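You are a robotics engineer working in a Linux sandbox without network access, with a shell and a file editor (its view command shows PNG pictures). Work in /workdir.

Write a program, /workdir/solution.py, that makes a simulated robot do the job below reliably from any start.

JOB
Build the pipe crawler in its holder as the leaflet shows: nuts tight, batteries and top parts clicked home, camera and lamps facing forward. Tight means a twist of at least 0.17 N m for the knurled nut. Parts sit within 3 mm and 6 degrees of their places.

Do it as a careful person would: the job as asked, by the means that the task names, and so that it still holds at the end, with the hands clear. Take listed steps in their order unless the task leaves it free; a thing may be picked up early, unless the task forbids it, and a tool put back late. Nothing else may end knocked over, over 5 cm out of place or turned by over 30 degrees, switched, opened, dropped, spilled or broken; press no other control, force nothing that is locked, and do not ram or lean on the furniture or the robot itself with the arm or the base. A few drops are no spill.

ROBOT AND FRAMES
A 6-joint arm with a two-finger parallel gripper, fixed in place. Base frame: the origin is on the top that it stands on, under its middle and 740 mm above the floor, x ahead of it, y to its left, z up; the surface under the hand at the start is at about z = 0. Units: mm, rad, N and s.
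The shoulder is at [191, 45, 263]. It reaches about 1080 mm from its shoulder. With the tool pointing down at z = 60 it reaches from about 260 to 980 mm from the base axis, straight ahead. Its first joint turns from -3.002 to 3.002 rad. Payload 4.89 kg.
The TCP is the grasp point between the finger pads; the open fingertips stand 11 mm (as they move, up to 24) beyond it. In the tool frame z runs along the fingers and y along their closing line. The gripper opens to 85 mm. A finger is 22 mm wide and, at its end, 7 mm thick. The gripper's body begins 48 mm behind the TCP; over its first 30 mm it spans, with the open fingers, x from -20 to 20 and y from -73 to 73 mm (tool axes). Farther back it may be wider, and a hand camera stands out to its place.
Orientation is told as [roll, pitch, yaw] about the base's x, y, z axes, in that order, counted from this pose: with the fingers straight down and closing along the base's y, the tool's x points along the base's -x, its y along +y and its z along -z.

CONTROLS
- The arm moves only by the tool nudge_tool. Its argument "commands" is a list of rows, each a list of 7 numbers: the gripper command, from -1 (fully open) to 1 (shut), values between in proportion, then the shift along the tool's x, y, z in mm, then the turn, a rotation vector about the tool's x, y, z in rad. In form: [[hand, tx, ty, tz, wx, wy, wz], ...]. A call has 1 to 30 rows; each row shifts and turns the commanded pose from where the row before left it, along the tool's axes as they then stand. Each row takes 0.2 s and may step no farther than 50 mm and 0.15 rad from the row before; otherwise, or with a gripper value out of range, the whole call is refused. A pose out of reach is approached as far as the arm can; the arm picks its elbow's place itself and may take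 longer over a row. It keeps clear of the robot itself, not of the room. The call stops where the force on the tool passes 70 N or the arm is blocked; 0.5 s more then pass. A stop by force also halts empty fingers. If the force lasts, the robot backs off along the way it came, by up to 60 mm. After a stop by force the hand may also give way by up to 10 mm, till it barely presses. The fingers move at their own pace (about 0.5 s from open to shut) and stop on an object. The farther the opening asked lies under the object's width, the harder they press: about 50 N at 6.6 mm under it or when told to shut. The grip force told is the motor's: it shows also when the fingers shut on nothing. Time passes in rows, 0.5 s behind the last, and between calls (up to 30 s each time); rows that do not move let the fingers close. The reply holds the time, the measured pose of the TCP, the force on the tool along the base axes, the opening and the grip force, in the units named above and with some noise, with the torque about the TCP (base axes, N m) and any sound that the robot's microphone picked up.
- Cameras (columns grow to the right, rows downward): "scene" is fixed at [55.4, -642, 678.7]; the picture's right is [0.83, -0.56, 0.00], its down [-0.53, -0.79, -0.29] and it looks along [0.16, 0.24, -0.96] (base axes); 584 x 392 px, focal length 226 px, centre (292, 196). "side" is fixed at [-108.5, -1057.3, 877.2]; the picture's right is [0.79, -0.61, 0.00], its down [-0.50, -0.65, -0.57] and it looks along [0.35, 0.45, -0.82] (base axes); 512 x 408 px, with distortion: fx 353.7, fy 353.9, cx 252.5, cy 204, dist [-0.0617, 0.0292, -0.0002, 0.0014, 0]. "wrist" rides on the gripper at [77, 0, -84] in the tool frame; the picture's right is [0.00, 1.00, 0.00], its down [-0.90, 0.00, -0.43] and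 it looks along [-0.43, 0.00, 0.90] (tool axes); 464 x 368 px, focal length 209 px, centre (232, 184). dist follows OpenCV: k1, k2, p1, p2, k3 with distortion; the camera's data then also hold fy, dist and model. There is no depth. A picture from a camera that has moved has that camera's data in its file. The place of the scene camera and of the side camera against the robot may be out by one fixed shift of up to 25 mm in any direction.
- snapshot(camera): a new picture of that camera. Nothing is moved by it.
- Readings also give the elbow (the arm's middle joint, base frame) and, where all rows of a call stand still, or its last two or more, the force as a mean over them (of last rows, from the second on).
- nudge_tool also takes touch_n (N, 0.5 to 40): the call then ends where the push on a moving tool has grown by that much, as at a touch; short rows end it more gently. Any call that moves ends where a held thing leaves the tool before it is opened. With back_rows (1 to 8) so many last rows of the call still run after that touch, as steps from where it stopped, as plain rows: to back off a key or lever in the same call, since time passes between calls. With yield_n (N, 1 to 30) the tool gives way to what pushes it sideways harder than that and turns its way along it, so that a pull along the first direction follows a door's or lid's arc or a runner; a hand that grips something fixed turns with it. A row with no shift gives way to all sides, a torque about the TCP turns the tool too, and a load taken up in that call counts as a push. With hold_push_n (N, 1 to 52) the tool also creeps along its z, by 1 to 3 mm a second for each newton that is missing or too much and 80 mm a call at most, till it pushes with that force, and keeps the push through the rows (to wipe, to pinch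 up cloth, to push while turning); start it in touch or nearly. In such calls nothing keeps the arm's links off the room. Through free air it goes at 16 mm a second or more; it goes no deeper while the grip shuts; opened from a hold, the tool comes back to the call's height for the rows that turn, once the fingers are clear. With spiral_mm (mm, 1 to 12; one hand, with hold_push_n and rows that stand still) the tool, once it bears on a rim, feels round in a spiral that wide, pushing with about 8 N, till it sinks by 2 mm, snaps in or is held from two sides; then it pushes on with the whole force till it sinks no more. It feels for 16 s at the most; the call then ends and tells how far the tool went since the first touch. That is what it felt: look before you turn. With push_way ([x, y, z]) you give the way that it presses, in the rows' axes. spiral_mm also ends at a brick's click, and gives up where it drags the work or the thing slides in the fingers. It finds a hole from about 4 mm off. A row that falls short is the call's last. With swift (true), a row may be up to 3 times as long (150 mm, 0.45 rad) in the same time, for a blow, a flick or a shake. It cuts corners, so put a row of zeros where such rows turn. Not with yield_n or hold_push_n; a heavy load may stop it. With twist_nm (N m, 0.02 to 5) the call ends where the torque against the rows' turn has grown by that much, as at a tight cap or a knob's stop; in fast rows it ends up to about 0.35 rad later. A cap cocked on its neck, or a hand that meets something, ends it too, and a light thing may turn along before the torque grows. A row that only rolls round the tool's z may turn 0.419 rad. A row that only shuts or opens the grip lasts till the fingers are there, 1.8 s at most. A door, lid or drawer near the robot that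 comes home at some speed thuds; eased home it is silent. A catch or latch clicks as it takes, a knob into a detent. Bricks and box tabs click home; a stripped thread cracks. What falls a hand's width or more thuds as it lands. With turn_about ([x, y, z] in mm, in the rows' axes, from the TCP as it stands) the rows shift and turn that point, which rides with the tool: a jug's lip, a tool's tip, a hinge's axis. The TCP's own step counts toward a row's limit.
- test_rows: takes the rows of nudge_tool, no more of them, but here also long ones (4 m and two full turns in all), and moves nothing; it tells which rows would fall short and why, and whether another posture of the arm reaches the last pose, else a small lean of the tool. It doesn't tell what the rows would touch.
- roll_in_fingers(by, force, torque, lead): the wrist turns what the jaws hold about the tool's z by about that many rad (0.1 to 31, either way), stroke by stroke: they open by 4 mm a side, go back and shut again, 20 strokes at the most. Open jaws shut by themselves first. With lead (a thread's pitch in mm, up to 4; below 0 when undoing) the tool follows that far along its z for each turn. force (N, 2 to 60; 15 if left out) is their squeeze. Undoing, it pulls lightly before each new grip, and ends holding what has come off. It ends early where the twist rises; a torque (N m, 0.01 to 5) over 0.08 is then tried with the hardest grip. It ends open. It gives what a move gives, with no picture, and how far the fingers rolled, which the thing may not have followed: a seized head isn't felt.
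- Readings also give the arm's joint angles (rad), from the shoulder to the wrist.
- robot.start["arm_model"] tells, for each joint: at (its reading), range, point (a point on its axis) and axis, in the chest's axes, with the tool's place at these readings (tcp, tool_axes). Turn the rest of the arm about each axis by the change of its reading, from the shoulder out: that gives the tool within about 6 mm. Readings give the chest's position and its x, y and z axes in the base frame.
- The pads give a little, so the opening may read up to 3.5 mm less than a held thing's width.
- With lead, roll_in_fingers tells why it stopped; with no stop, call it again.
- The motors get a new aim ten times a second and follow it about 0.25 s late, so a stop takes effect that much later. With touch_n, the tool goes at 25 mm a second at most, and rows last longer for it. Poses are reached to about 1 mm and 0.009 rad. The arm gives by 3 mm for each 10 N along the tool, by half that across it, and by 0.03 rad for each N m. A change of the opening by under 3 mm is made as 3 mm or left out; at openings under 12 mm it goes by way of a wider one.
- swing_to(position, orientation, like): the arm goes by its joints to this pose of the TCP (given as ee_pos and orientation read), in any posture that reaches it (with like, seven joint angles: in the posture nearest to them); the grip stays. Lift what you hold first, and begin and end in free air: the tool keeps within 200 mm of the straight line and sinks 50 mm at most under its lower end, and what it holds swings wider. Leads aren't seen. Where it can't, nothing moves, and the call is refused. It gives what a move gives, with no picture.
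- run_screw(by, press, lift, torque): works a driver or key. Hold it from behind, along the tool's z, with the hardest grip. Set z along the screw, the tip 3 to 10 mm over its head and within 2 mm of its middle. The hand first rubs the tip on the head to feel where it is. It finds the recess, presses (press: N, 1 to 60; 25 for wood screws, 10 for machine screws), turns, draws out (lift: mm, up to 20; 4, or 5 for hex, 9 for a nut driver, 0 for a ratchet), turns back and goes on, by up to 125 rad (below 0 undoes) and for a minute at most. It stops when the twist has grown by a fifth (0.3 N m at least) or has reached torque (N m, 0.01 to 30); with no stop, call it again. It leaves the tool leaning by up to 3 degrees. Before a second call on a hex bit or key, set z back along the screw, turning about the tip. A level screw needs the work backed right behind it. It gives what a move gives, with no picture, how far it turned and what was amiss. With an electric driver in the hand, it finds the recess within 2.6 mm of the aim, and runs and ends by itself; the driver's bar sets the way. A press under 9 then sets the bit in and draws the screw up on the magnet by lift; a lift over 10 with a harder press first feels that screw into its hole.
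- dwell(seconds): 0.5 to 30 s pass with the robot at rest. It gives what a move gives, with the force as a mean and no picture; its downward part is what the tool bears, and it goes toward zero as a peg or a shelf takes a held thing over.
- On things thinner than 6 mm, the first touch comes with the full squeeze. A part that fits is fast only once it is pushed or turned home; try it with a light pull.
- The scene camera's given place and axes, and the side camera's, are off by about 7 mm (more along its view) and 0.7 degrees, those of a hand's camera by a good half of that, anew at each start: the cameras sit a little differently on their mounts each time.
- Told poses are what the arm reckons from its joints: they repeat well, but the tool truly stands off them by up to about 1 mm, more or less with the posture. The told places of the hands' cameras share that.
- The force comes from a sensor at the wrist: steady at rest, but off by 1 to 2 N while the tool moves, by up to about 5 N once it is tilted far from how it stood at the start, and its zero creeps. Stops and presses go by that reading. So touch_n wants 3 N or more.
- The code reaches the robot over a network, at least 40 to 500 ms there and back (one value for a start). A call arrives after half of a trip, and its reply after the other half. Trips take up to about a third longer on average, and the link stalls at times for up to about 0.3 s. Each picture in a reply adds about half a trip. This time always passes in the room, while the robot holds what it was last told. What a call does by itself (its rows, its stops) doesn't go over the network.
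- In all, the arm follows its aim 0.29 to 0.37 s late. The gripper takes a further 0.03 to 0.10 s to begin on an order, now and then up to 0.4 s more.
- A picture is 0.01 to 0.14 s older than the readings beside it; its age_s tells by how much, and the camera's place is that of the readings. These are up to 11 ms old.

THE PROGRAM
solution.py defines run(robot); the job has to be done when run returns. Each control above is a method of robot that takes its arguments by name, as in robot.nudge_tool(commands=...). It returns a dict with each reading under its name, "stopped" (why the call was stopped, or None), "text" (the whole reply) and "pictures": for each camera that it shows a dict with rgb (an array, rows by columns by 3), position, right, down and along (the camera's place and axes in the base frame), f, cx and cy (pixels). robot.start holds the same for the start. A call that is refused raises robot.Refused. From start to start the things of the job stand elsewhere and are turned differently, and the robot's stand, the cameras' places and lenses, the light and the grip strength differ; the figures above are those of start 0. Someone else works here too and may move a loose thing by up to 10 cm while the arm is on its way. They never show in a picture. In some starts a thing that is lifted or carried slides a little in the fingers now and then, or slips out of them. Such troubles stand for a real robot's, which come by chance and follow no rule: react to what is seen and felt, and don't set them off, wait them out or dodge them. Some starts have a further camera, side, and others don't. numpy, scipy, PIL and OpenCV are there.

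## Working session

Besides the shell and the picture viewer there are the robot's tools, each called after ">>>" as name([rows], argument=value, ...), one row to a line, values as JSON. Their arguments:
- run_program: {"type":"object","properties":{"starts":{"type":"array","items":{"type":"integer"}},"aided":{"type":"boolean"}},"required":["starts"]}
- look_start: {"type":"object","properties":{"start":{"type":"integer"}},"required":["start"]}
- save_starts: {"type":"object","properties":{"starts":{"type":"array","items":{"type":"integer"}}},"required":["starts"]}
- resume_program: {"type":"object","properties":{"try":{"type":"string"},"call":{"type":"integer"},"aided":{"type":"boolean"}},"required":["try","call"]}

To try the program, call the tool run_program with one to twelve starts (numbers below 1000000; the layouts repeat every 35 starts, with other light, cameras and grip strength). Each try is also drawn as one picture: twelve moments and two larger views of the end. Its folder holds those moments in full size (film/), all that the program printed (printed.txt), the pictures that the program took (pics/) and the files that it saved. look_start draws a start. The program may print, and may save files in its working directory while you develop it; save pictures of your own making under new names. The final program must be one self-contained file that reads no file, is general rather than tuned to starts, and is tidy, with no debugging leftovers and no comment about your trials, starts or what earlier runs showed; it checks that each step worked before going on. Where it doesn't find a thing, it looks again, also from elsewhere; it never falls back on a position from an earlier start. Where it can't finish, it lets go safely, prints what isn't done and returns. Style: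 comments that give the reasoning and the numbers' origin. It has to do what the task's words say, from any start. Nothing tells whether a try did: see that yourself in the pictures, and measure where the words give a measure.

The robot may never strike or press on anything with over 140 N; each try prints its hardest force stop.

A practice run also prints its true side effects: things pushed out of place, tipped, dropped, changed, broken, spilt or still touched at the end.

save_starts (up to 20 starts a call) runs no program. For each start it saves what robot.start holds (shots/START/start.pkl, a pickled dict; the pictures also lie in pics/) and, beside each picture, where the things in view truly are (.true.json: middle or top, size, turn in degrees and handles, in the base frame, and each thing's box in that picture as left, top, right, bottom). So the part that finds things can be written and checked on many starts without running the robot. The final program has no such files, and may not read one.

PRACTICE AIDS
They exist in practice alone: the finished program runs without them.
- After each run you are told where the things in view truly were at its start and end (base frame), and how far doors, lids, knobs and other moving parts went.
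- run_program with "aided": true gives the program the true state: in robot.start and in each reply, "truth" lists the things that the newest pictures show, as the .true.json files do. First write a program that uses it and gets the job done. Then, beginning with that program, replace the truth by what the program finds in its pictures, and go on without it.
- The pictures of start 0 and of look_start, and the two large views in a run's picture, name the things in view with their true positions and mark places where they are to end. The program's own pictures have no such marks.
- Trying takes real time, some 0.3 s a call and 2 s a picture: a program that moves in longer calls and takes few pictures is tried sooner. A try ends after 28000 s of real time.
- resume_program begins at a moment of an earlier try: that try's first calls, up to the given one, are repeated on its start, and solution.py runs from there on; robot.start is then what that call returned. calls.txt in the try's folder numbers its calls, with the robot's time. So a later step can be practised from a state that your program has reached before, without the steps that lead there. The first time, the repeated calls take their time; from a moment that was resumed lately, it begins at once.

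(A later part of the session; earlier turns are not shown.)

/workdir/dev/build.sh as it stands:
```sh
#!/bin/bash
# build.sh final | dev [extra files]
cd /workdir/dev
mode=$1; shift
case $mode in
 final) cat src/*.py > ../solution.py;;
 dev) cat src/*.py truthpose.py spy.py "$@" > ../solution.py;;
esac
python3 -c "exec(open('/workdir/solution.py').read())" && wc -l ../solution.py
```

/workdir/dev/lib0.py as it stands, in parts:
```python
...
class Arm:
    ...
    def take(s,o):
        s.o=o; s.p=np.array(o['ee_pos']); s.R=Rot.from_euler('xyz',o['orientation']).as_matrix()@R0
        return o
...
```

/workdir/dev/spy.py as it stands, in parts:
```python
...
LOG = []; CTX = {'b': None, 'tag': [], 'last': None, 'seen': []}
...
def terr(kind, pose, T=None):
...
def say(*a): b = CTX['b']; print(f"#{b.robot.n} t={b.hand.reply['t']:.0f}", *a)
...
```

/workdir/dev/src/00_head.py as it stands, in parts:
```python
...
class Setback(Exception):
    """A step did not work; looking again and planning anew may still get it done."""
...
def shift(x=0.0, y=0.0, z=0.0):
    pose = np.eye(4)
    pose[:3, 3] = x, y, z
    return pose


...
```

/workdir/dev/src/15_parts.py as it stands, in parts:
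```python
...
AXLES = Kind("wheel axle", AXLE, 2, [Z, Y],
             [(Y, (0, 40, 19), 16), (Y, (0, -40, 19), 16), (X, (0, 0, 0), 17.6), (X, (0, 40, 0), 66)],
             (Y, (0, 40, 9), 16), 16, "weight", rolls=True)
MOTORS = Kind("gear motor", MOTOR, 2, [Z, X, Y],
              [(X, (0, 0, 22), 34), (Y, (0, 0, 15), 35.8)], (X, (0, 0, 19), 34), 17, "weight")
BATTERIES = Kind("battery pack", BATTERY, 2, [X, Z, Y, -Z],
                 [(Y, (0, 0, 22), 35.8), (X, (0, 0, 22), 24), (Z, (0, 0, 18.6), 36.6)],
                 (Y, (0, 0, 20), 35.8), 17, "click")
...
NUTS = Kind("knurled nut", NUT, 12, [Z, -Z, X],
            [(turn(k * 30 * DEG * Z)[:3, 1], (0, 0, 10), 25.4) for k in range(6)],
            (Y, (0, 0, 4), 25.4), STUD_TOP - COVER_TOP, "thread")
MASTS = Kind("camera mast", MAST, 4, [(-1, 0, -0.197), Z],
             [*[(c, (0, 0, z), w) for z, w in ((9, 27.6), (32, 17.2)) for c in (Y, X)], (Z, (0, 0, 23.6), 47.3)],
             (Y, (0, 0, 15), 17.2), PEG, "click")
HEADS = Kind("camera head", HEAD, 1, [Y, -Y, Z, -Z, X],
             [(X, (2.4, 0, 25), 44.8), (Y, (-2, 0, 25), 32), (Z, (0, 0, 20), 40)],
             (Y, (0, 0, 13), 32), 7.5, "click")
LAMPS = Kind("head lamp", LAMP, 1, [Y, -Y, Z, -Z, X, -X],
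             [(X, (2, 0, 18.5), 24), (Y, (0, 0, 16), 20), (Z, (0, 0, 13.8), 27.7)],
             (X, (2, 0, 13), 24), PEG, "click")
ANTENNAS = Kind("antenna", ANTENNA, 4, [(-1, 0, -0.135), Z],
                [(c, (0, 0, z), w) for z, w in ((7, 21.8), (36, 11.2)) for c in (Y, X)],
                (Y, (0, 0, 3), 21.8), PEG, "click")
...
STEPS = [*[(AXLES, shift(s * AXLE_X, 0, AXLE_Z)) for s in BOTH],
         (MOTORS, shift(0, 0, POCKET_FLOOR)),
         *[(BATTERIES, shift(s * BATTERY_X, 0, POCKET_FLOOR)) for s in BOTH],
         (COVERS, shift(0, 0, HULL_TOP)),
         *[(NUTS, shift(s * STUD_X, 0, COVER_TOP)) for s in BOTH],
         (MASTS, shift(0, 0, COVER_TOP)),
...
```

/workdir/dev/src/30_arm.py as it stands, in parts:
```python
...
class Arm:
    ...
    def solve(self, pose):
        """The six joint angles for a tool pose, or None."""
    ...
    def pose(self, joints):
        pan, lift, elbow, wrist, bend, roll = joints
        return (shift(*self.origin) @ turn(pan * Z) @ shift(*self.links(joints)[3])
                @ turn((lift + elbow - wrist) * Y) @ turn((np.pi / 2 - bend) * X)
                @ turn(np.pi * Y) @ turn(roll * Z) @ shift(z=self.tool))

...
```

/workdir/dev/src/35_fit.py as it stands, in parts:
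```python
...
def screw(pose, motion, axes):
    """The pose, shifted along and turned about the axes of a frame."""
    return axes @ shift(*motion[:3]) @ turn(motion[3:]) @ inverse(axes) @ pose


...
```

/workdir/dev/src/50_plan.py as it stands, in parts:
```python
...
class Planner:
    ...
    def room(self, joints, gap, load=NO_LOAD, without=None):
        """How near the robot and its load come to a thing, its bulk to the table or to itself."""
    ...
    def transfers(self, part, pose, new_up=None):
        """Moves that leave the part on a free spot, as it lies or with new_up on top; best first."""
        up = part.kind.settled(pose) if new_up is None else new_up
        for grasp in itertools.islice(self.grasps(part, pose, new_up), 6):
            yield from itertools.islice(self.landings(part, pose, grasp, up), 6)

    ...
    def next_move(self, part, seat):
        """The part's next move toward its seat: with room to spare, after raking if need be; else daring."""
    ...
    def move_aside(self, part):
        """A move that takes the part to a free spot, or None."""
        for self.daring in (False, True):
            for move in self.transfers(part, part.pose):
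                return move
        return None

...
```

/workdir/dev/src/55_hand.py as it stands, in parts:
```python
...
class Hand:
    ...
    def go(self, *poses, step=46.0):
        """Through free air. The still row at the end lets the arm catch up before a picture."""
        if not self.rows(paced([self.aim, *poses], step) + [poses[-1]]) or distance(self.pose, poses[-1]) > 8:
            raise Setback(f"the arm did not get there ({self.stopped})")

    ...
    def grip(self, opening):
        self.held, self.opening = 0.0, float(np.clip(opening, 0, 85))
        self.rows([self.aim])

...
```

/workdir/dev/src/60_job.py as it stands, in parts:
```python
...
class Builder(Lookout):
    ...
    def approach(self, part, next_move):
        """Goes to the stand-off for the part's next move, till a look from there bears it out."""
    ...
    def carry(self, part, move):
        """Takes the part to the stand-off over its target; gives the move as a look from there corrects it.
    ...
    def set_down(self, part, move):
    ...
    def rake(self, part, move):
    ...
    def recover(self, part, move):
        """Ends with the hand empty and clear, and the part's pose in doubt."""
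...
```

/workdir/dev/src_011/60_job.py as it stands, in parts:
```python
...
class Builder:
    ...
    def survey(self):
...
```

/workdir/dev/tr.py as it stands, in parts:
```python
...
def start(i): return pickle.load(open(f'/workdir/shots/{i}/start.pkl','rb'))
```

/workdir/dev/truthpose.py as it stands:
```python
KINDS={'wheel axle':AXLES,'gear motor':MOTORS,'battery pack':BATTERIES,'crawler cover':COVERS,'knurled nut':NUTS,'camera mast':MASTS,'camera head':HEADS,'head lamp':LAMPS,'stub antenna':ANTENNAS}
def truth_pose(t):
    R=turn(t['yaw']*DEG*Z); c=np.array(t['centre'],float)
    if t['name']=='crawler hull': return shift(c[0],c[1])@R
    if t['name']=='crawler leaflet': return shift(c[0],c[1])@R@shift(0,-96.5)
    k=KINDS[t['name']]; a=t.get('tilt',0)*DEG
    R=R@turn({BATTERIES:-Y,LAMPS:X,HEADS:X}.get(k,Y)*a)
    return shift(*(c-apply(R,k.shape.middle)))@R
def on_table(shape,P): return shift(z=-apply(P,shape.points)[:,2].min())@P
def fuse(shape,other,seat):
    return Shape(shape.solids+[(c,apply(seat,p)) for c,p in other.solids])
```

>>> run_program(starts=[209,211,212,217,213,214,215,216,218,219], aided=true)

```text
start 209: the program ran to its end; ended at 5468 s after 667 calls; force stops 3, the hardest at 70 N; side effects: none; picture: runs/018_start209/film.png
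truly, at the start (base frame, mm): wheel axle middle [499.0, -442.0, 33.0], turned -59.0 degrees; wheel axle middle [248.0, -159.0, 33.0], turned 57.0 degrees; gear motor middle [580.0, -96.0, 19.0], turned 112.0 degrees; crawler cover middle [878.0, -345.0, 18.0], turned -61.0 degrees; battery pack middle [666.0, -145.0, 12.0], turned 25.0 degrees; knurled nut middle [708.0, -658.0, 8.0], turned 31.0 degrees; battery pack middle [419.0, -16.0, 12.0], turned 136.0 degrees; knurled nut middle [685.0, -250.0, 8.0], turned -96.0 degrees; camera mast middle [748.0, -383.0, 12.0], turned -70.0 degrees; camera head middle [700.0, -465.0, 16.0], turned -139.0 degrees; head lamp middle [792.0, -557.0, 10.0], turned 171.0 degrees; head lamp middle [614.0, -441.0, 10.0], turned 96.0 degrees; stub antenna middle [868.0, -653.0, 8.0], turned -19.0 degrees
truly, at the end (base frame, mm): wheel axle middle [501.0, -192.0, 38.0], turned -45.0 degrees; wheel axle middle [614.0, -303.0, 38.0], turned 135.0 degrees; gear motor middle [558.0, -247.0, 46.0], turned 135.0 degrees; crawler cover middle [558.0, -248.0, 62.0], turned -45.0 degrees; battery pack middle [532.0, -222.0, 46.0], turned -44.0 degrees; knurled nut middle [708.0, -658.0, 8.0], turned 31.0 degrees; battery pack middle [585.0, -274.0, 46.0], turned 136.0 degrees; knurled nut middle [516.0, -206.0, 79.0], turned -74.0 degrees; camera mast middle [748.0, -383.0, 12.0], turned -70.0 degrees; camera head middle [700.0, -465.0, 16.0], turned -139.0 degrees; head lamp middle [792.0, -557.0, 10.0], turned 171.0 degrees; head lamp middle [614.0, -441.0, 10.0], turned 96.0 degrees; stub antenna middle [868.0, -653.0, 8.0], turned -19.0 degrees; crawler hull middle [559.0, -248.0, 52.0], turned -44.0 degrees; crawler leaflet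 middle [719.0, 11.0, 133.0], turned -42.0 degrees
drops at [0, 6, 10, 12]
wheel axle: it slipped from the grip (injected)
gear motor: it slipped from the grip
battery pack: it slipped from the grip
battery pack: it slipped from the grip
knurled nut: it slipped from the grip (injected)
knurled nut: it slipped from the grip
knurled nut: it is not in its seat
knurled nut: it is not in its seat
knurled nut: it is not in its seat
knurled nut: it is not in its seat
knurled nut: it is not in its seat
knurled nut: it is not in its seat
knurled nut: it is not in its seat
knurled nut: it is not in its seat
knurled nut: it is not in its seat
knurled nut: it is not in its seat
knurled nut: it is not in its seat
giving up on the knurled nut; not fitted: knurled nut, knurled nut, camera mast, camera head, antenna, head lamp, head lamp
cpu 208 pics 175

start 211: the program ran to its end; ended at 1634 s after 512 calls; force stops 0; side effects: none; picture: runs/018_start211/film.png
truly, at the start (base frame, mm): wheel axle middle [473.0, -435.0, 33.0], turned -21.0 degrees; wheel axle middle [454.0, -98.0, 33.0], turned 135.0 degrees; gear motor middle [488.0, -10.0, 19.0], turned -33.0 degrees; crawler cover middle [625.0, -534.0, 18.0], turned -139.0 degrees; battery pack middle [315.0, -80.0, 12.0], turned 158.0 degrees; knurled nut middle [726.0, -529.0, 8.0], turned -65.0 degrees; battery pack middle [473.0, -284.0, 12.0], turned -24.0 degrees; knurled nut middle [759.0, -575.0, 8.0], turned 49.0 degrees; camera mast middle [893.0, -544.0, 12.0], turned -94.0 degrees; camera head middle [778.0, -394.0, 16.0], turned -47.0 degrees; head lamp middle [709.0, -224.0, 10.0], turned -178.0 degrees; head lamp middle [762.0, -669.0, 10.0], turned 75.0 degrees; stub antenna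 middle [888.0, -271.0, 8.0], turned 154.0 degrees; crawler hull middle [594.0, -283.0, 52.0], turned -45.0 degrees; crawler leaflet middle [648.0, 35.0, 133.0], turned -45.0 degrees
truly, at the end (base frame, mm): wheel axle middle [649.0, -340.0, 38.0], turned -45.0 degrees; wheel axle middle [537.0, -227.0, 38.0], turned -45.0 degrees; gear motor middle [593.0, -283.0, 46.0], turned -45.0 degrees; crawler cover middle [593.0, -282.0, 61.0], turned -44.0 degrees; battery pack middle [620.0, -309.0, 46.0], turned -44.0 degrees; knurled nut middle [551.0, -240.0, 78.0], turned -63.0 degrees; battery pack middle [567.0, -257.0, 46.0], turned -44.0 degrees; knurled nut middle [636.0, -325.0, 78.0], turned -108.0 degrees; camera mast middle [593.0, -282.0, 95.0], turned -45.0 degrees; camera head middle [595.0, -284.0, 131.0], turned -45.0 degrees; head lamp middle [650.0, -361.0, 85.0], turned -44.0 degrees; head lamp middle [673.0, -338.0, 85.0], turned -45.0 degrees; stub antenna middle [526.0, -216.0, 99.0], turned -135.0 degrees; crawler hull middle [594.0, -283.0, 52.0], turned -45.0 degrees; crawler leaflet middle [648.0, 35.0, 133.0], turned -45.0 degrees
drops at [0, 7, 8, 9]
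wheel axle: it slipped from the grip (injected)
cover: something is in the way
knurled nut: it slipped from the grip (injected)
camera mast: it slipped from the grip (injected)
camera head: it slipped from the grip (injected)
the crawler is built
cpu 170 pics 130

start 212: the program ran to its end; ended at 1080 s after 385 calls; force stops 0; side effects: none; picture: runs/018_start212/film.png
truly, at the start (base frame, mm): wheel axle middle [398.0, -18.0, 33.0], turned -37.0 degrees; wheel axle middle [241.0, -120.0, 33.0], turned -20.0 degrees; gear motor middle [563.0, -128.0, 19.0], turned -83.0 degrees; crawler cover middle [847.0, 42.0, 18.0], turned 89.0 degrees; battery pack middle [430.0, -205.0, 12.0], turned -33.0 degrees; knurled nut middle [560.0, 56.0, 8.0], turned 48.0 degrees; battery pack middle [469.0, 103.0, 12.0], turned -69.0 degrees; knurled nut middle [516.0, -255.0, 8.0], turned 159.0 degrees; camera mast middle [995.0, 2.0, 12.0], turned 42.0 degrees; camera head middle [884.0, -289.0, 16.0], turned -28.0 degrees; head lamp middle [945.0, -134.0, 10.0], turned -102.0 degrees; head lamp middle [696.0, -144.0, 10.0], turned -9.0 degrees; stub antenna middle [789.0, -269.0, 8.0], turned 55.0 degrees; crawler hull middle [620.0, -30.0, 52.0], turned 0.0 degrees
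truly, at the end (base frame, mm): wheel axle middle [540.0, -31.0, 38.0], turned 179.0 degrees; wheel axle middle [698.0, -31.0, 38.0], turned 0.0 degrees; gear motor middle [619.0, -30.0, 46.0], turned 180.0 degrees; crawler cover middle [551.0, -160.0, 18.0], turned 3.0 degrees; battery pack middle [657.0, -30.0, 46.0], turned 0.0 degrees; knurled nut middle [560.0, 56.0, 8.0], turned 48.0 degrees; battery pack middle [583.0, -30.0, 46.0], turned -1.0 degrees; knurled nut middle [576.0, -255.0, 8.0], turned -171.0 degrees; camera mast middle [995.0, 2.0, 12.0], turned 42.0 degrees; camera head middle [884.0, -289.0, 16.0], turned -28.0 degrees; head lamp middle [945.0, -134.0, 10.0], turned -102.0 degrees; head lamp middle [696.0, -144.0, 10.0], turned -9.0 degrees; stub antenna middle [789.0, -269.0, 8.0], turned 55.0 degrees; crawler hull middle [619.0, -30.0, 52.0], turned 0.0 degrees
drops at [0, 5, 8, 12]
wheel axle: it slipped from the grip (injected)
wheel axle: it slipped from the grip
battery pack: it slipped from the grip
cover: it slipped from the grip (injected)
giving up on the cover; not fitted: cover, knurled nut, knurled nut, camera mast, camera head, antenna, head lamp, head lamp
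cpu 291 pics 95

start 217: the program ran to its end; ended at 708 s after 302 calls; force stops 0; side effects: none; picture: runs/018_start217/film.png
truly, at the start (base frame, mm): wheel axle middle [614.0, -383.0, 33.0], turned 173.0 degrees; wheel axle middle [458.0, -331.0, 33.0], turned 25.0 degrees; gear motor middle [413.0, -47.0, 19.0], turned 118.0 degrees; crawler cover middle [853.0, -350.0, 18.0], turned -46.0 degrees; battery pack middle [471.0, 8.0, 12.0], turned -142.0 degrees; knurled nut middle [931.0, -189.0, 8.0], turned 90.0 degrees; battery pack middle [411.0, 73.0, 12.0], turned 35.0 degrees; knurled nut middle [724.0, -145.0, 8.0], turned 69.0 degrees; camera mast middle [923.0, -543.0, 12.0], turned -2.0 degrees; camera head middle [760.0, -424.0, 16.0], turned 130.0 degrees; head lamp middle [805.0, -98.0, 10.0], turned 44.0 degrees; head lamp middle [752.0, -209.0, 10.0], turned -140.0 degrees; stub antenna middle [834.0, -670.0, 8.0], turned 41.0 degrees; crawler hull middle [594.0, -212.0, 52.0], turned -45.0 degrees
truly, at the end (base frame, mm): wheel axle middle [650.0, -267.0, 38.0], turned 135.0 degrees; wheel axle middle [538.0, -156.0, 38.0], turned -45.0 degrees; gear motor middle [594.0, -212.0, 46.0], turned 135.0 degrees; crawler cover middle [579.0, -200.0, 77.0], turned -45.0 degrees; battery pack middle [568.0, -186.0, 46.0], turned -45.0 degrees; knurled nut middle [931.0, -189.0, 8.0], turned 90.0 degrees; battery pack middle [621.0, -238.0, 46.0], turned -45.0 degrees; knurled nut middle [719.0, -147.0, 8.0], turned 68.0 degrees; camera mast middle [923.0, -543.0, 12.0], turned -2.0 degrees; camera head middle [760.0, -424.0, 16.0], turned 130.0 degrees; head lamp middle [805.0, -98.0, 10.0], turned 44.0 degrees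; head lamp middle [776.0, -222.0, 10.0], turned -150.0 degrees; stub antenna middle [834.0, -670.0, 8.0], turned 41.0 degrees; crawler hull middle [594.0, -212.0, 52.0], turned -45.0 degrees; crawler leaflet middle [613.0, 175.0, 133.0], turned -48.0 degrees
drops at [5, 7, 8, 10]
cover: it slipped from the grip (injected)
giving up on the cover; not fitted: cover, knurled nut, knurled nut, camera mast, camera head, antenna, head lamp, head lamp
cpu 108 pics 70

start 213: the program ran to its end; ended at 1947 s after 644 calls; force stops 0; side effects: none; picture: runs/018_start213/film.png
truly, at the start (base frame, mm): wheel axle middle [617.0, -94.0, 33.0], turned -112.0 degrees; wheel axle middle [350.0, 40.0, 33.0], turned -144.0 degrees; gear motor middle [488.0, 129.0, 19.0], turned 90.0 degrees; crawler cover middle [716.0, -397.0, 18.0], turned -140.0 degrees; battery pack middle [257.0, -57.0, 12.0], turned -25.0 degrees; knurled nut middle [418.0, -125.0, 8.0], turned 115.0 degrees; battery pack middle [353.0, 153.0, 12.0], turned 3.0 degrees; knurled nut middle [524.0, -567.0, 8.0], turned 5.0 degrees; camera mast middle [385.0, -238.0, 12.0], turned -25.0 degrees; camera head middle [796.0, -484.0, 16.0], turned 89.0 degrees; head lamp middle [889.0, -188.0, 10.0], turned -79.0 degrees; head lamp middle [504.0, -313.0, 10.0], turned 57.0 degrees; stub antenna middle [475.0, -264.0, 8.0], turned 15.0 degrees
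truly, at the end (base frame, mm): wheel axle middle [502.0, -121.0, 38.0], turned -45.0 degrees; wheel axle middle [615.0, -232.0, 38.0], turned 134.0 degrees; gear motor middle [558.0, -177.0, 46.0], turned 134.0 degrees; crawler cover middle [558.0, -175.0, 62.0], turned -45.0 degrees; battery pack middle [533.0, -150.0, 46.0], turned 135.0 degrees; knurled nut middle [516.0, -133.0, 78.0], turned -19.0 degrees; battery pack middle [584.0, -203.0, 46.0], turned -46.0 degrees; knurled nut middle [600.0, -219.0, 78.0], turned 38.0 degrees; camera mast middle [558.0, -175.0, 95.0], turned 134.0 degrees; camera head middle [560.0, -178.0, 131.0], turned -46.0 degrees; head lamp middle [637.0, -232.0, 85.0], turned -46.0 degrees; head lamp middle [614.0, -255.0, 85.0], turned -46.0 degrees; stub antenna middle [492.0, -108.0, 99.0], turned 134.0 degrees; crawler hull middle [558.0, -176.0, 52.0], turned -46.0 degrees; crawler leaflet middle [633.0, 186.0, 133.0], turned -45.0 degrees
drops at [0, 6, 8, 10]
wheel axle: it slipped from the grip (injected)
gear motor: the fingers missed it
knurled nut: it slipped from the grip (injected)
camera mast: it slipped from the grip
camera mast: it slipped from the grip (injected)
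camera mast: it slipped from the grip
antenna: it slipped from the grip (injected)
antenna: it slipped from the grip
antenna: it slipped from the grip
the crawler is built
cpu 244 pics 169

start 214: the program ran to its end; ended at 1977 s after 608 calls; force stops 0; side effects: none; picture: runs/018_start214/film.png
truly, at the start (base frame, mm): wheel axle middle [314.0, -293.0, 33.0], turned -121.0 degrees; wheel axle middle [322.0, -142.0, 33.0], turned -54.0 degrees; gear motor middle [530.0, -11.0, 19.0], turned -4.0 degrees; crawler cover middle [958.0, -329.0, 18.0], turned -78.0 degrees; battery pack middle [479.0, -129.0, 12.0], turned 149.0 degrees; knurled nut middle [431.0, -240.0, 8.0], turned -43.0 degrees; battery pack middle [464.0, -442.0, 12.0], turned 58.0 degrees; knurled nut middle [495.0, -331.0, 8.0], turned 20.0 degrees; camera mast middle [723.0, -687.0, 12.0], turned -6.0 degrees; camera head middle [690.0, -217.0, 16.0], turned 129.0 degrees; head lamp middle [728.0, -300.0, 10.0], turned 145.0 degrees; head lamp middle [785.0, -409.0, 10.0], turned -171.0 degrees; stub antenna middle [542.0, -522.0, 8.0], turned 134.0 degrees; crawler leaflet middle [716.0, 24.0, 133.0], turned -48.0 degrees; crawler hull middle [594.0, -283.0, 52.0], turned -45.0 degrees
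truly, at the end (base frame, mm): wheel axle middle [651.0, -339.0, 38.0], turned -45.0 degrees; wheel axle middle [539.0, -228.0, 38.0], turned -45.0 degrees; gear motor middle [595.0, -283.0, 46.0], turned -45.0 degrees; crawler cover middle [595.0, -282.0, 61.0], turned -45.0 degrees; battery pack middle [569.0, -257.0, 46.0], turned 135.0 degrees; knurled nut middle [637.0, -325.0, 78.0], turned -34.0 degrees; battery pack middle [621.0, -309.0, 46.0], turned 136.0 degrees; knurled nut middle [552.0, -240.0, 78.0], turned 13.0 degrees; camera mast middle [595.0, -282.0, 95.0], turned -45.0 degrees; camera head middle [596.0, -284.0, 131.0], turned -45.0 degrees; head lamp middle [651.0, -361.0, 85.0], turned -45.0 degrees; head lamp middle [674.0, -339.0, 85.0], turned -45.0 degrees; stub antenna middle [528.0, -216.0, 99.0], turned -44.0 degrees; crawler hull middle [595.0, -283.0, 52.0], turned -45.0 degrees; crawler leaflet middle [716.0, 24.0, 133.0], turned -48.0 degrees
drops at [2, 3, 9, 11]
gear motor: it slipped from the grip (injected)
battery pack: it slipped from the grip (injected)
battery pack: it slipped from the grip
cover: something is in the way
camera head: it slipped from the grip (injected)
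head lamp: it slipped from the grip (injected)
the crawler is built
cpu 302 pics 153

start 215: the program ran to its end; ended at 1994 s after 624 calls; force stops 0; side effects: none; picture: runs/018_start215/film.png
truly, at the start (base frame, mm): wheel axle middle [464.0, -288.0, 33.0], turned -81.0 degrees; wheel axle middle [418.0, -146.0, 33.0], turned 42.0 degrees; gear motor middle [644.0, -72.0, 19.0], turned 55.0 degrees; crawler cover middle [992.0, -387.0, 18.0], turned 35.0 degrees; battery pack middle [527.0, -52.0, 12.0], turned -3.0 degrees; knurled nut middle [838.0, -223.0, 8.0], turned -8.0 degrees; battery pack middle [383.0, 20.0, 12.0], turned -28.0 degrees; knurled nut middle [731.0, -196.0, 8.0], turned 56.0 degrees; camera mast middle [789.0, -349.0, 12.0], turned 95.0 degrees; camera head middle [698.0, -568.0, 16.0], turned -42.0 degrees; head lamp middle [650.0, -491.0, 10.0], turned 39.0 degrees; head lamp middle [918.0, -546.0, 10.0], turned 36.0 degrees; stub antenna middle [691.0, -422.0, 8.0], turned -158.0 degrees; crawler hull middle [629.0, -247.0, 52.0], turned -45.0 degrees
truly, at the end (base frame, mm): wheel axle middle [574.0, -191.0, 38.0], turned 135.0 degrees; wheel axle middle [687.0, -301.0, 38.0], turned 136.0 degrees; gear motor middle [629.0, -247.0, 46.0], turned 136.0 degrees; crawler cover middle [630.0, -247.0, 61.0], turned -45.0 degrees; battery pack middle [603.0, -221.0, 46.0], turned 136.0 degrees; knurled nut middle [672.0, -289.0, 78.0], turned -49.0 degrees; battery pack middle [655.0, -273.0, 46.0], turned 135.0 degrees; knurled nut middle [586.0, -205.0, 78.0], turned 43.0 degrees; camera mast middle [630.0, -247.0, 95.0], turned -44.0 degrees; camera head middle [632.0, -249.0, 131.0],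 turned -44.0 degrees; head lamp middle [687.0, -326.0, 85.0], turned -45.0 degrees; head lamp middle [710.0, -303.0, 85.0], turned -45.0 degrees; stub antenna middle [563.0, -181.0, 99.0], turned 45.0 degrees; crawler hull middle [629.0, -247.0, 52.0], turned -45.0 degrees; crawler leaflet middle [702.0, 79.0, 133.0], turned -46.0 degrees
wheel axle: something is in the way
drops at [4, 5, 9, 10]
battery pack: it slipped from the grip (injected)
cover: it slipped from the grip (injected)
camera head: it slipped from the grip (injected)
antenna: it slipped from the grip (injected)
the crawler is built
cpu 456 pics 180

start 216: the program ran to its end; ended at 2624 s after 840 calls; force stops 0; side effects: pc camera on the floor; picture: runs/018_start216/film.png
truly, at the start (base frame, mm): wheel axle middle [299.0, -480.0, 33.0], turned -69.0 degrees; wheel axle middle [74.0, -272.0, 33.0], turned -58.0 degrees; gear motor middle [498.0, -301.0, 19.0], turned 21.0 degrees; crawler cover middle [620.0, -577.0, 18.0], turned 143.0 degrees; battery pack middle [240.0, -330.0, 12.0], turned 140.0 degrees; knurled nut middle [520.0, -361.0, 8.0], turned 136.0 degrees; battery pack middle [320.0, -123.0, 12.0], turned -88.0 degrees; knurled nut middle [552.0, -424.0, 8.0], turned -80.0 degrees; camera mast middle [543.0, -660.0, 12.0], turned -103.0 degrees; camera head middle [610.0, -827.0, 16.0], turned -97.0 degrees; head lamp middle [437.0, -584.0, 10.0], turned -49.0 degrees; head lamp middle [620.0, -373.0, 10.0], turned 128.0 degrees; stub antenna middle [760.0, -385.0, 8.0], turned 17.0 degrees; crawler hull middle [417.0, -389.0, 52.0], turned -45.0 degrees; crawler leaflet middle [576.0, -124.0, 133.0], turned -43.0 degrees
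truly, at the end (base frame, mm): wheel axle middle [361.0, -332.0, 38.0], turned 136.0 degrees; wheel axle middle [472.0, -444.0, 38.0], turned -45.0 degrees; gear motor middle [417.0, -388.0, 46.0], turned -45.0 degrees; crawler cover middle [417.0, -388.0, 61.0], turned -45.0 degrees; battery pack middle [390.0, -363.0, 46.0], turned 135.0 degrees; knurled nut middle [374.0, -346.0, 78.0], turned 131.0 degrees; battery pack middle [443.0, -415.0, 46.0], turned -45.0 degrees; knurled nut middle [459.0, -431.0, 78.0], turned -79.0 degrees; camera mast middle [417.0, -388.0, 95.0], turned -135.0 degrees; camera head middle [14.0, -872.0, -720.0], turned -53.0 degrees; head lamp middle [437.0, -584.0, 10.0], turned -49.0 degrees; head lamp middle [620.0, -373.0, 10.0], turned 128.0 degrees; stub antenna middle [760.0, -385.0, 8.0], turned 17.0 degrees; crawler hull middle [417.0, -389.0, 52.0], turned -45.0 degrees; crawler leaflet middle [576.0, -124.0, 133.0], turned -43.0 degrees
drops at [0, 5, 9, 11]
wheel axle: it slipped from the grip (injected)
cover: it slipped from the grip (injected)
camera head: it slipped from the grip (injected)
the camera head is nowhere to be seen; not fitted: camera head, antenna, head lamp, head lamp
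cpu 398 pics 321

start 218: the program ran to its end; ended at 1007 s after 368 calls; force stops 0; side effects: none; picture: runs/018_start218/film.png
truly, at the start (base frame, mm): wheel axle middle [479.0, -145.0, 33.0], turned 91.0 degrees; wheel axle middle [278.0, -31.0, 33.0], turned -162.0 degrees; gear motor middle [450.0, -30.0, 19.0], turned 159.0 degrees; crawler cover middle [1003.0, 36.0, 18.0], turned -155.0 degrees; battery pack middle [728.0, 67.0, 12.0], turned -131.0 degrees; knurled nut middle [830.0, 162.0, 8.0], turned 34.0 degrees; battery pack middle [563.0, -273.0, 12.0], turned -133.0 degrees; knurled nut middle [952.0, -227.0, 8.0], turned -5.0 degrees; camera mast middle [682.0, -124.0, 12.0], turned 5.0 degrees; camera head middle [529.0, 60.0, 16.0], turned 100.0 degrees; head lamp middle [757.0, -118.0, 10.0], turned -149.0 degrees; head lamp middle [718.0, -243.0, 10.0], turned 52.0 degrees; stub antenna middle [662.0, -186.0, 8.0], turned -4.0 degrees; crawler leaflet middle [502.0, 223.0, 133.0], turned -2.0 degrees; crawler hull middle [620.0, -30.0, 52.0], turned 0.0 degrees
truly, at the end (base frame, mm): wheel axle middle [541.0, -32.0, 38.0], turned -179.0 degrees; wheel axle middle [699.0, -29.0, 38.0], turned -180.0 degrees; gear motor middle [620.0, -29.0, 46.0], turned -179.0 degrees; crawler cover middle [529.0, -35.0, 67.0], turned 4.0 degrees; battery pack middle [583.0, -30.0, 46.0], turned 1.0 degrees; knurled nut middle [830.0, 162.0, 8.0], turned 34.0 degrees; battery pack middle [657.0, -29.0, 46.0], turned 1.0 degrees; knurled nut middle [952.0, -227.0, 8.0], turned -5.0 degrees; camera mast middle [521.0, -250.0, 12.0], turned 0.0 degrees; camera head middle [835.0, 18.0, 16.0], turned -90.0 degrees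; head lamp middle [757.0, -118.0, 10.0], turned -149.0 degrees; head lamp middle [718.0, -243.0, 10.0], turned 52.0 degrees; stub antenna middle [626.0, -199.0, 8.0], turned 1.0 degrees; crawler hull middle [620.0, -30.0, 52.0], turned 0.0 degrees; crawler leaflet middle [502.0, 223.0, 133.0], turned -2.0 degrees
drops at [5, 6, 10, 12]
gear motor: it slipped from the grip
gear motor: it does not go in
cover: it slipped from the grip (injected)
giving up on the cover; not fitted: cover, knurled nut, knurled nut, camera mast, camera head, antenna, head lamp, head lamp
cpu 152 pics 87

start 219: the program ran to its end; ended at 925 s after 384 calls; force stops 0; side effects: none; picture: runs/018_start219/film.png
truly, at the start (base frame, mm): wheel axle middle [460.0, -414.0, 33.0], turned -88.0 degrees; wheel axle middle [341.0, -2.0, 33.0], turned 172.0 degrees; gear motor middle [423.0, -154.0, 19.0], turned -118.0 degrees; crawler cover middle [850.0, -406.0, 18.0], turned 34.0 degrees; battery pack middle [550.0, -140.0, 12.0], turned -146.0 degrees; knurled nut middle [811.0, -174.0, 8.0], turned 117.0 degrees; battery pack middle [284.0, -284.0, 12.0], turned -156.0 degrees; knurled nut middle [691.0, -610.0, 8.0], turned 25.0 degrees; camera mast middle [926.0, -539.0, 12.0], turned 24.0 degrees; camera head middle [718.0, -246.0, 16.0], turned -25.0 degrees; head lamp middle [699.0, -671.0, 10.0], turned -43.0 degrees; head lamp middle [768.0, -665.0, 10.0], turned -3.0 degrees; stub antenna middle [613.0, -502.0, 8.0], turned -130.0 degrees; crawler hull middle [594.0, -283.0, 52.0], turned -45.0 degrees
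truly, at the end (base frame, mm): wheel axle middle [500.0, -465.0, 34.0], turned -30.0 degrees; wheel axle middle [341.0, -2.0, 33.0], turned 172.0 degrees; gear motor middle [423.0, -154.0, 19.0], turned -118.0 degrees; crawler cover middle [850.0, -406.0, 18.0], turned 34.0 degrees; battery pack middle [550.0, -140.0, 12.0], turned -146.0 degrees; knurled nut middle [811.0, -174.0, 8.0], turned 117.0 degrees; battery pack middle [284.0, -284.0, 12.0], turned -156.0 degrees; knurled nut middle [691.0, -610.0, 8.0], turned 25.0 degrees; camera mast middle [926.0, -539.0, 12.0], turned 24.0 degrees; camera head middle [718.0, -246.0, 16.0], turned -25.0 degrees; head lamp middle [699.0, -671.0, 10.0], turned -43.0 degrees; head lamp middle [768.0, -665.0, 10.0], turned -3.0 degrees; stub antenna middle [613.0, -502.0, 8.0], turned -130.0 degrees; crawler hull middle [595.0, -282.0, 58.0], turned -49.0 degrees
drops at [0, 1, 2, 8]
wheel axle: it slipped from the grip (injected)
wheel axle: something is in the way over its seat
wheel axle: something is in the way over its seat
wheel axle: something is in the way over its seat
wheel axle: something is in the way over its seat
wheel axle: something is in the way over its seat
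wheel axle: something is in the way over its seat
wheel axle: something is in the way over its seat
wheel axle: something is in the way over its seat
wheel axle: something is in the way over its seat
wheel axle: something is in the way over its seat
wheel axle: something is in the way over its seat
wheel axle: something is in the way over its seat
giving up on the wheel axle; not fitted: wheel axle, wheel axle, gear motor, battery pack, battery pack, cover, knurled nut, knurled nut, camera mast, camera head, antenna, head lamp, head lamp
cpu 127 pics 122
```

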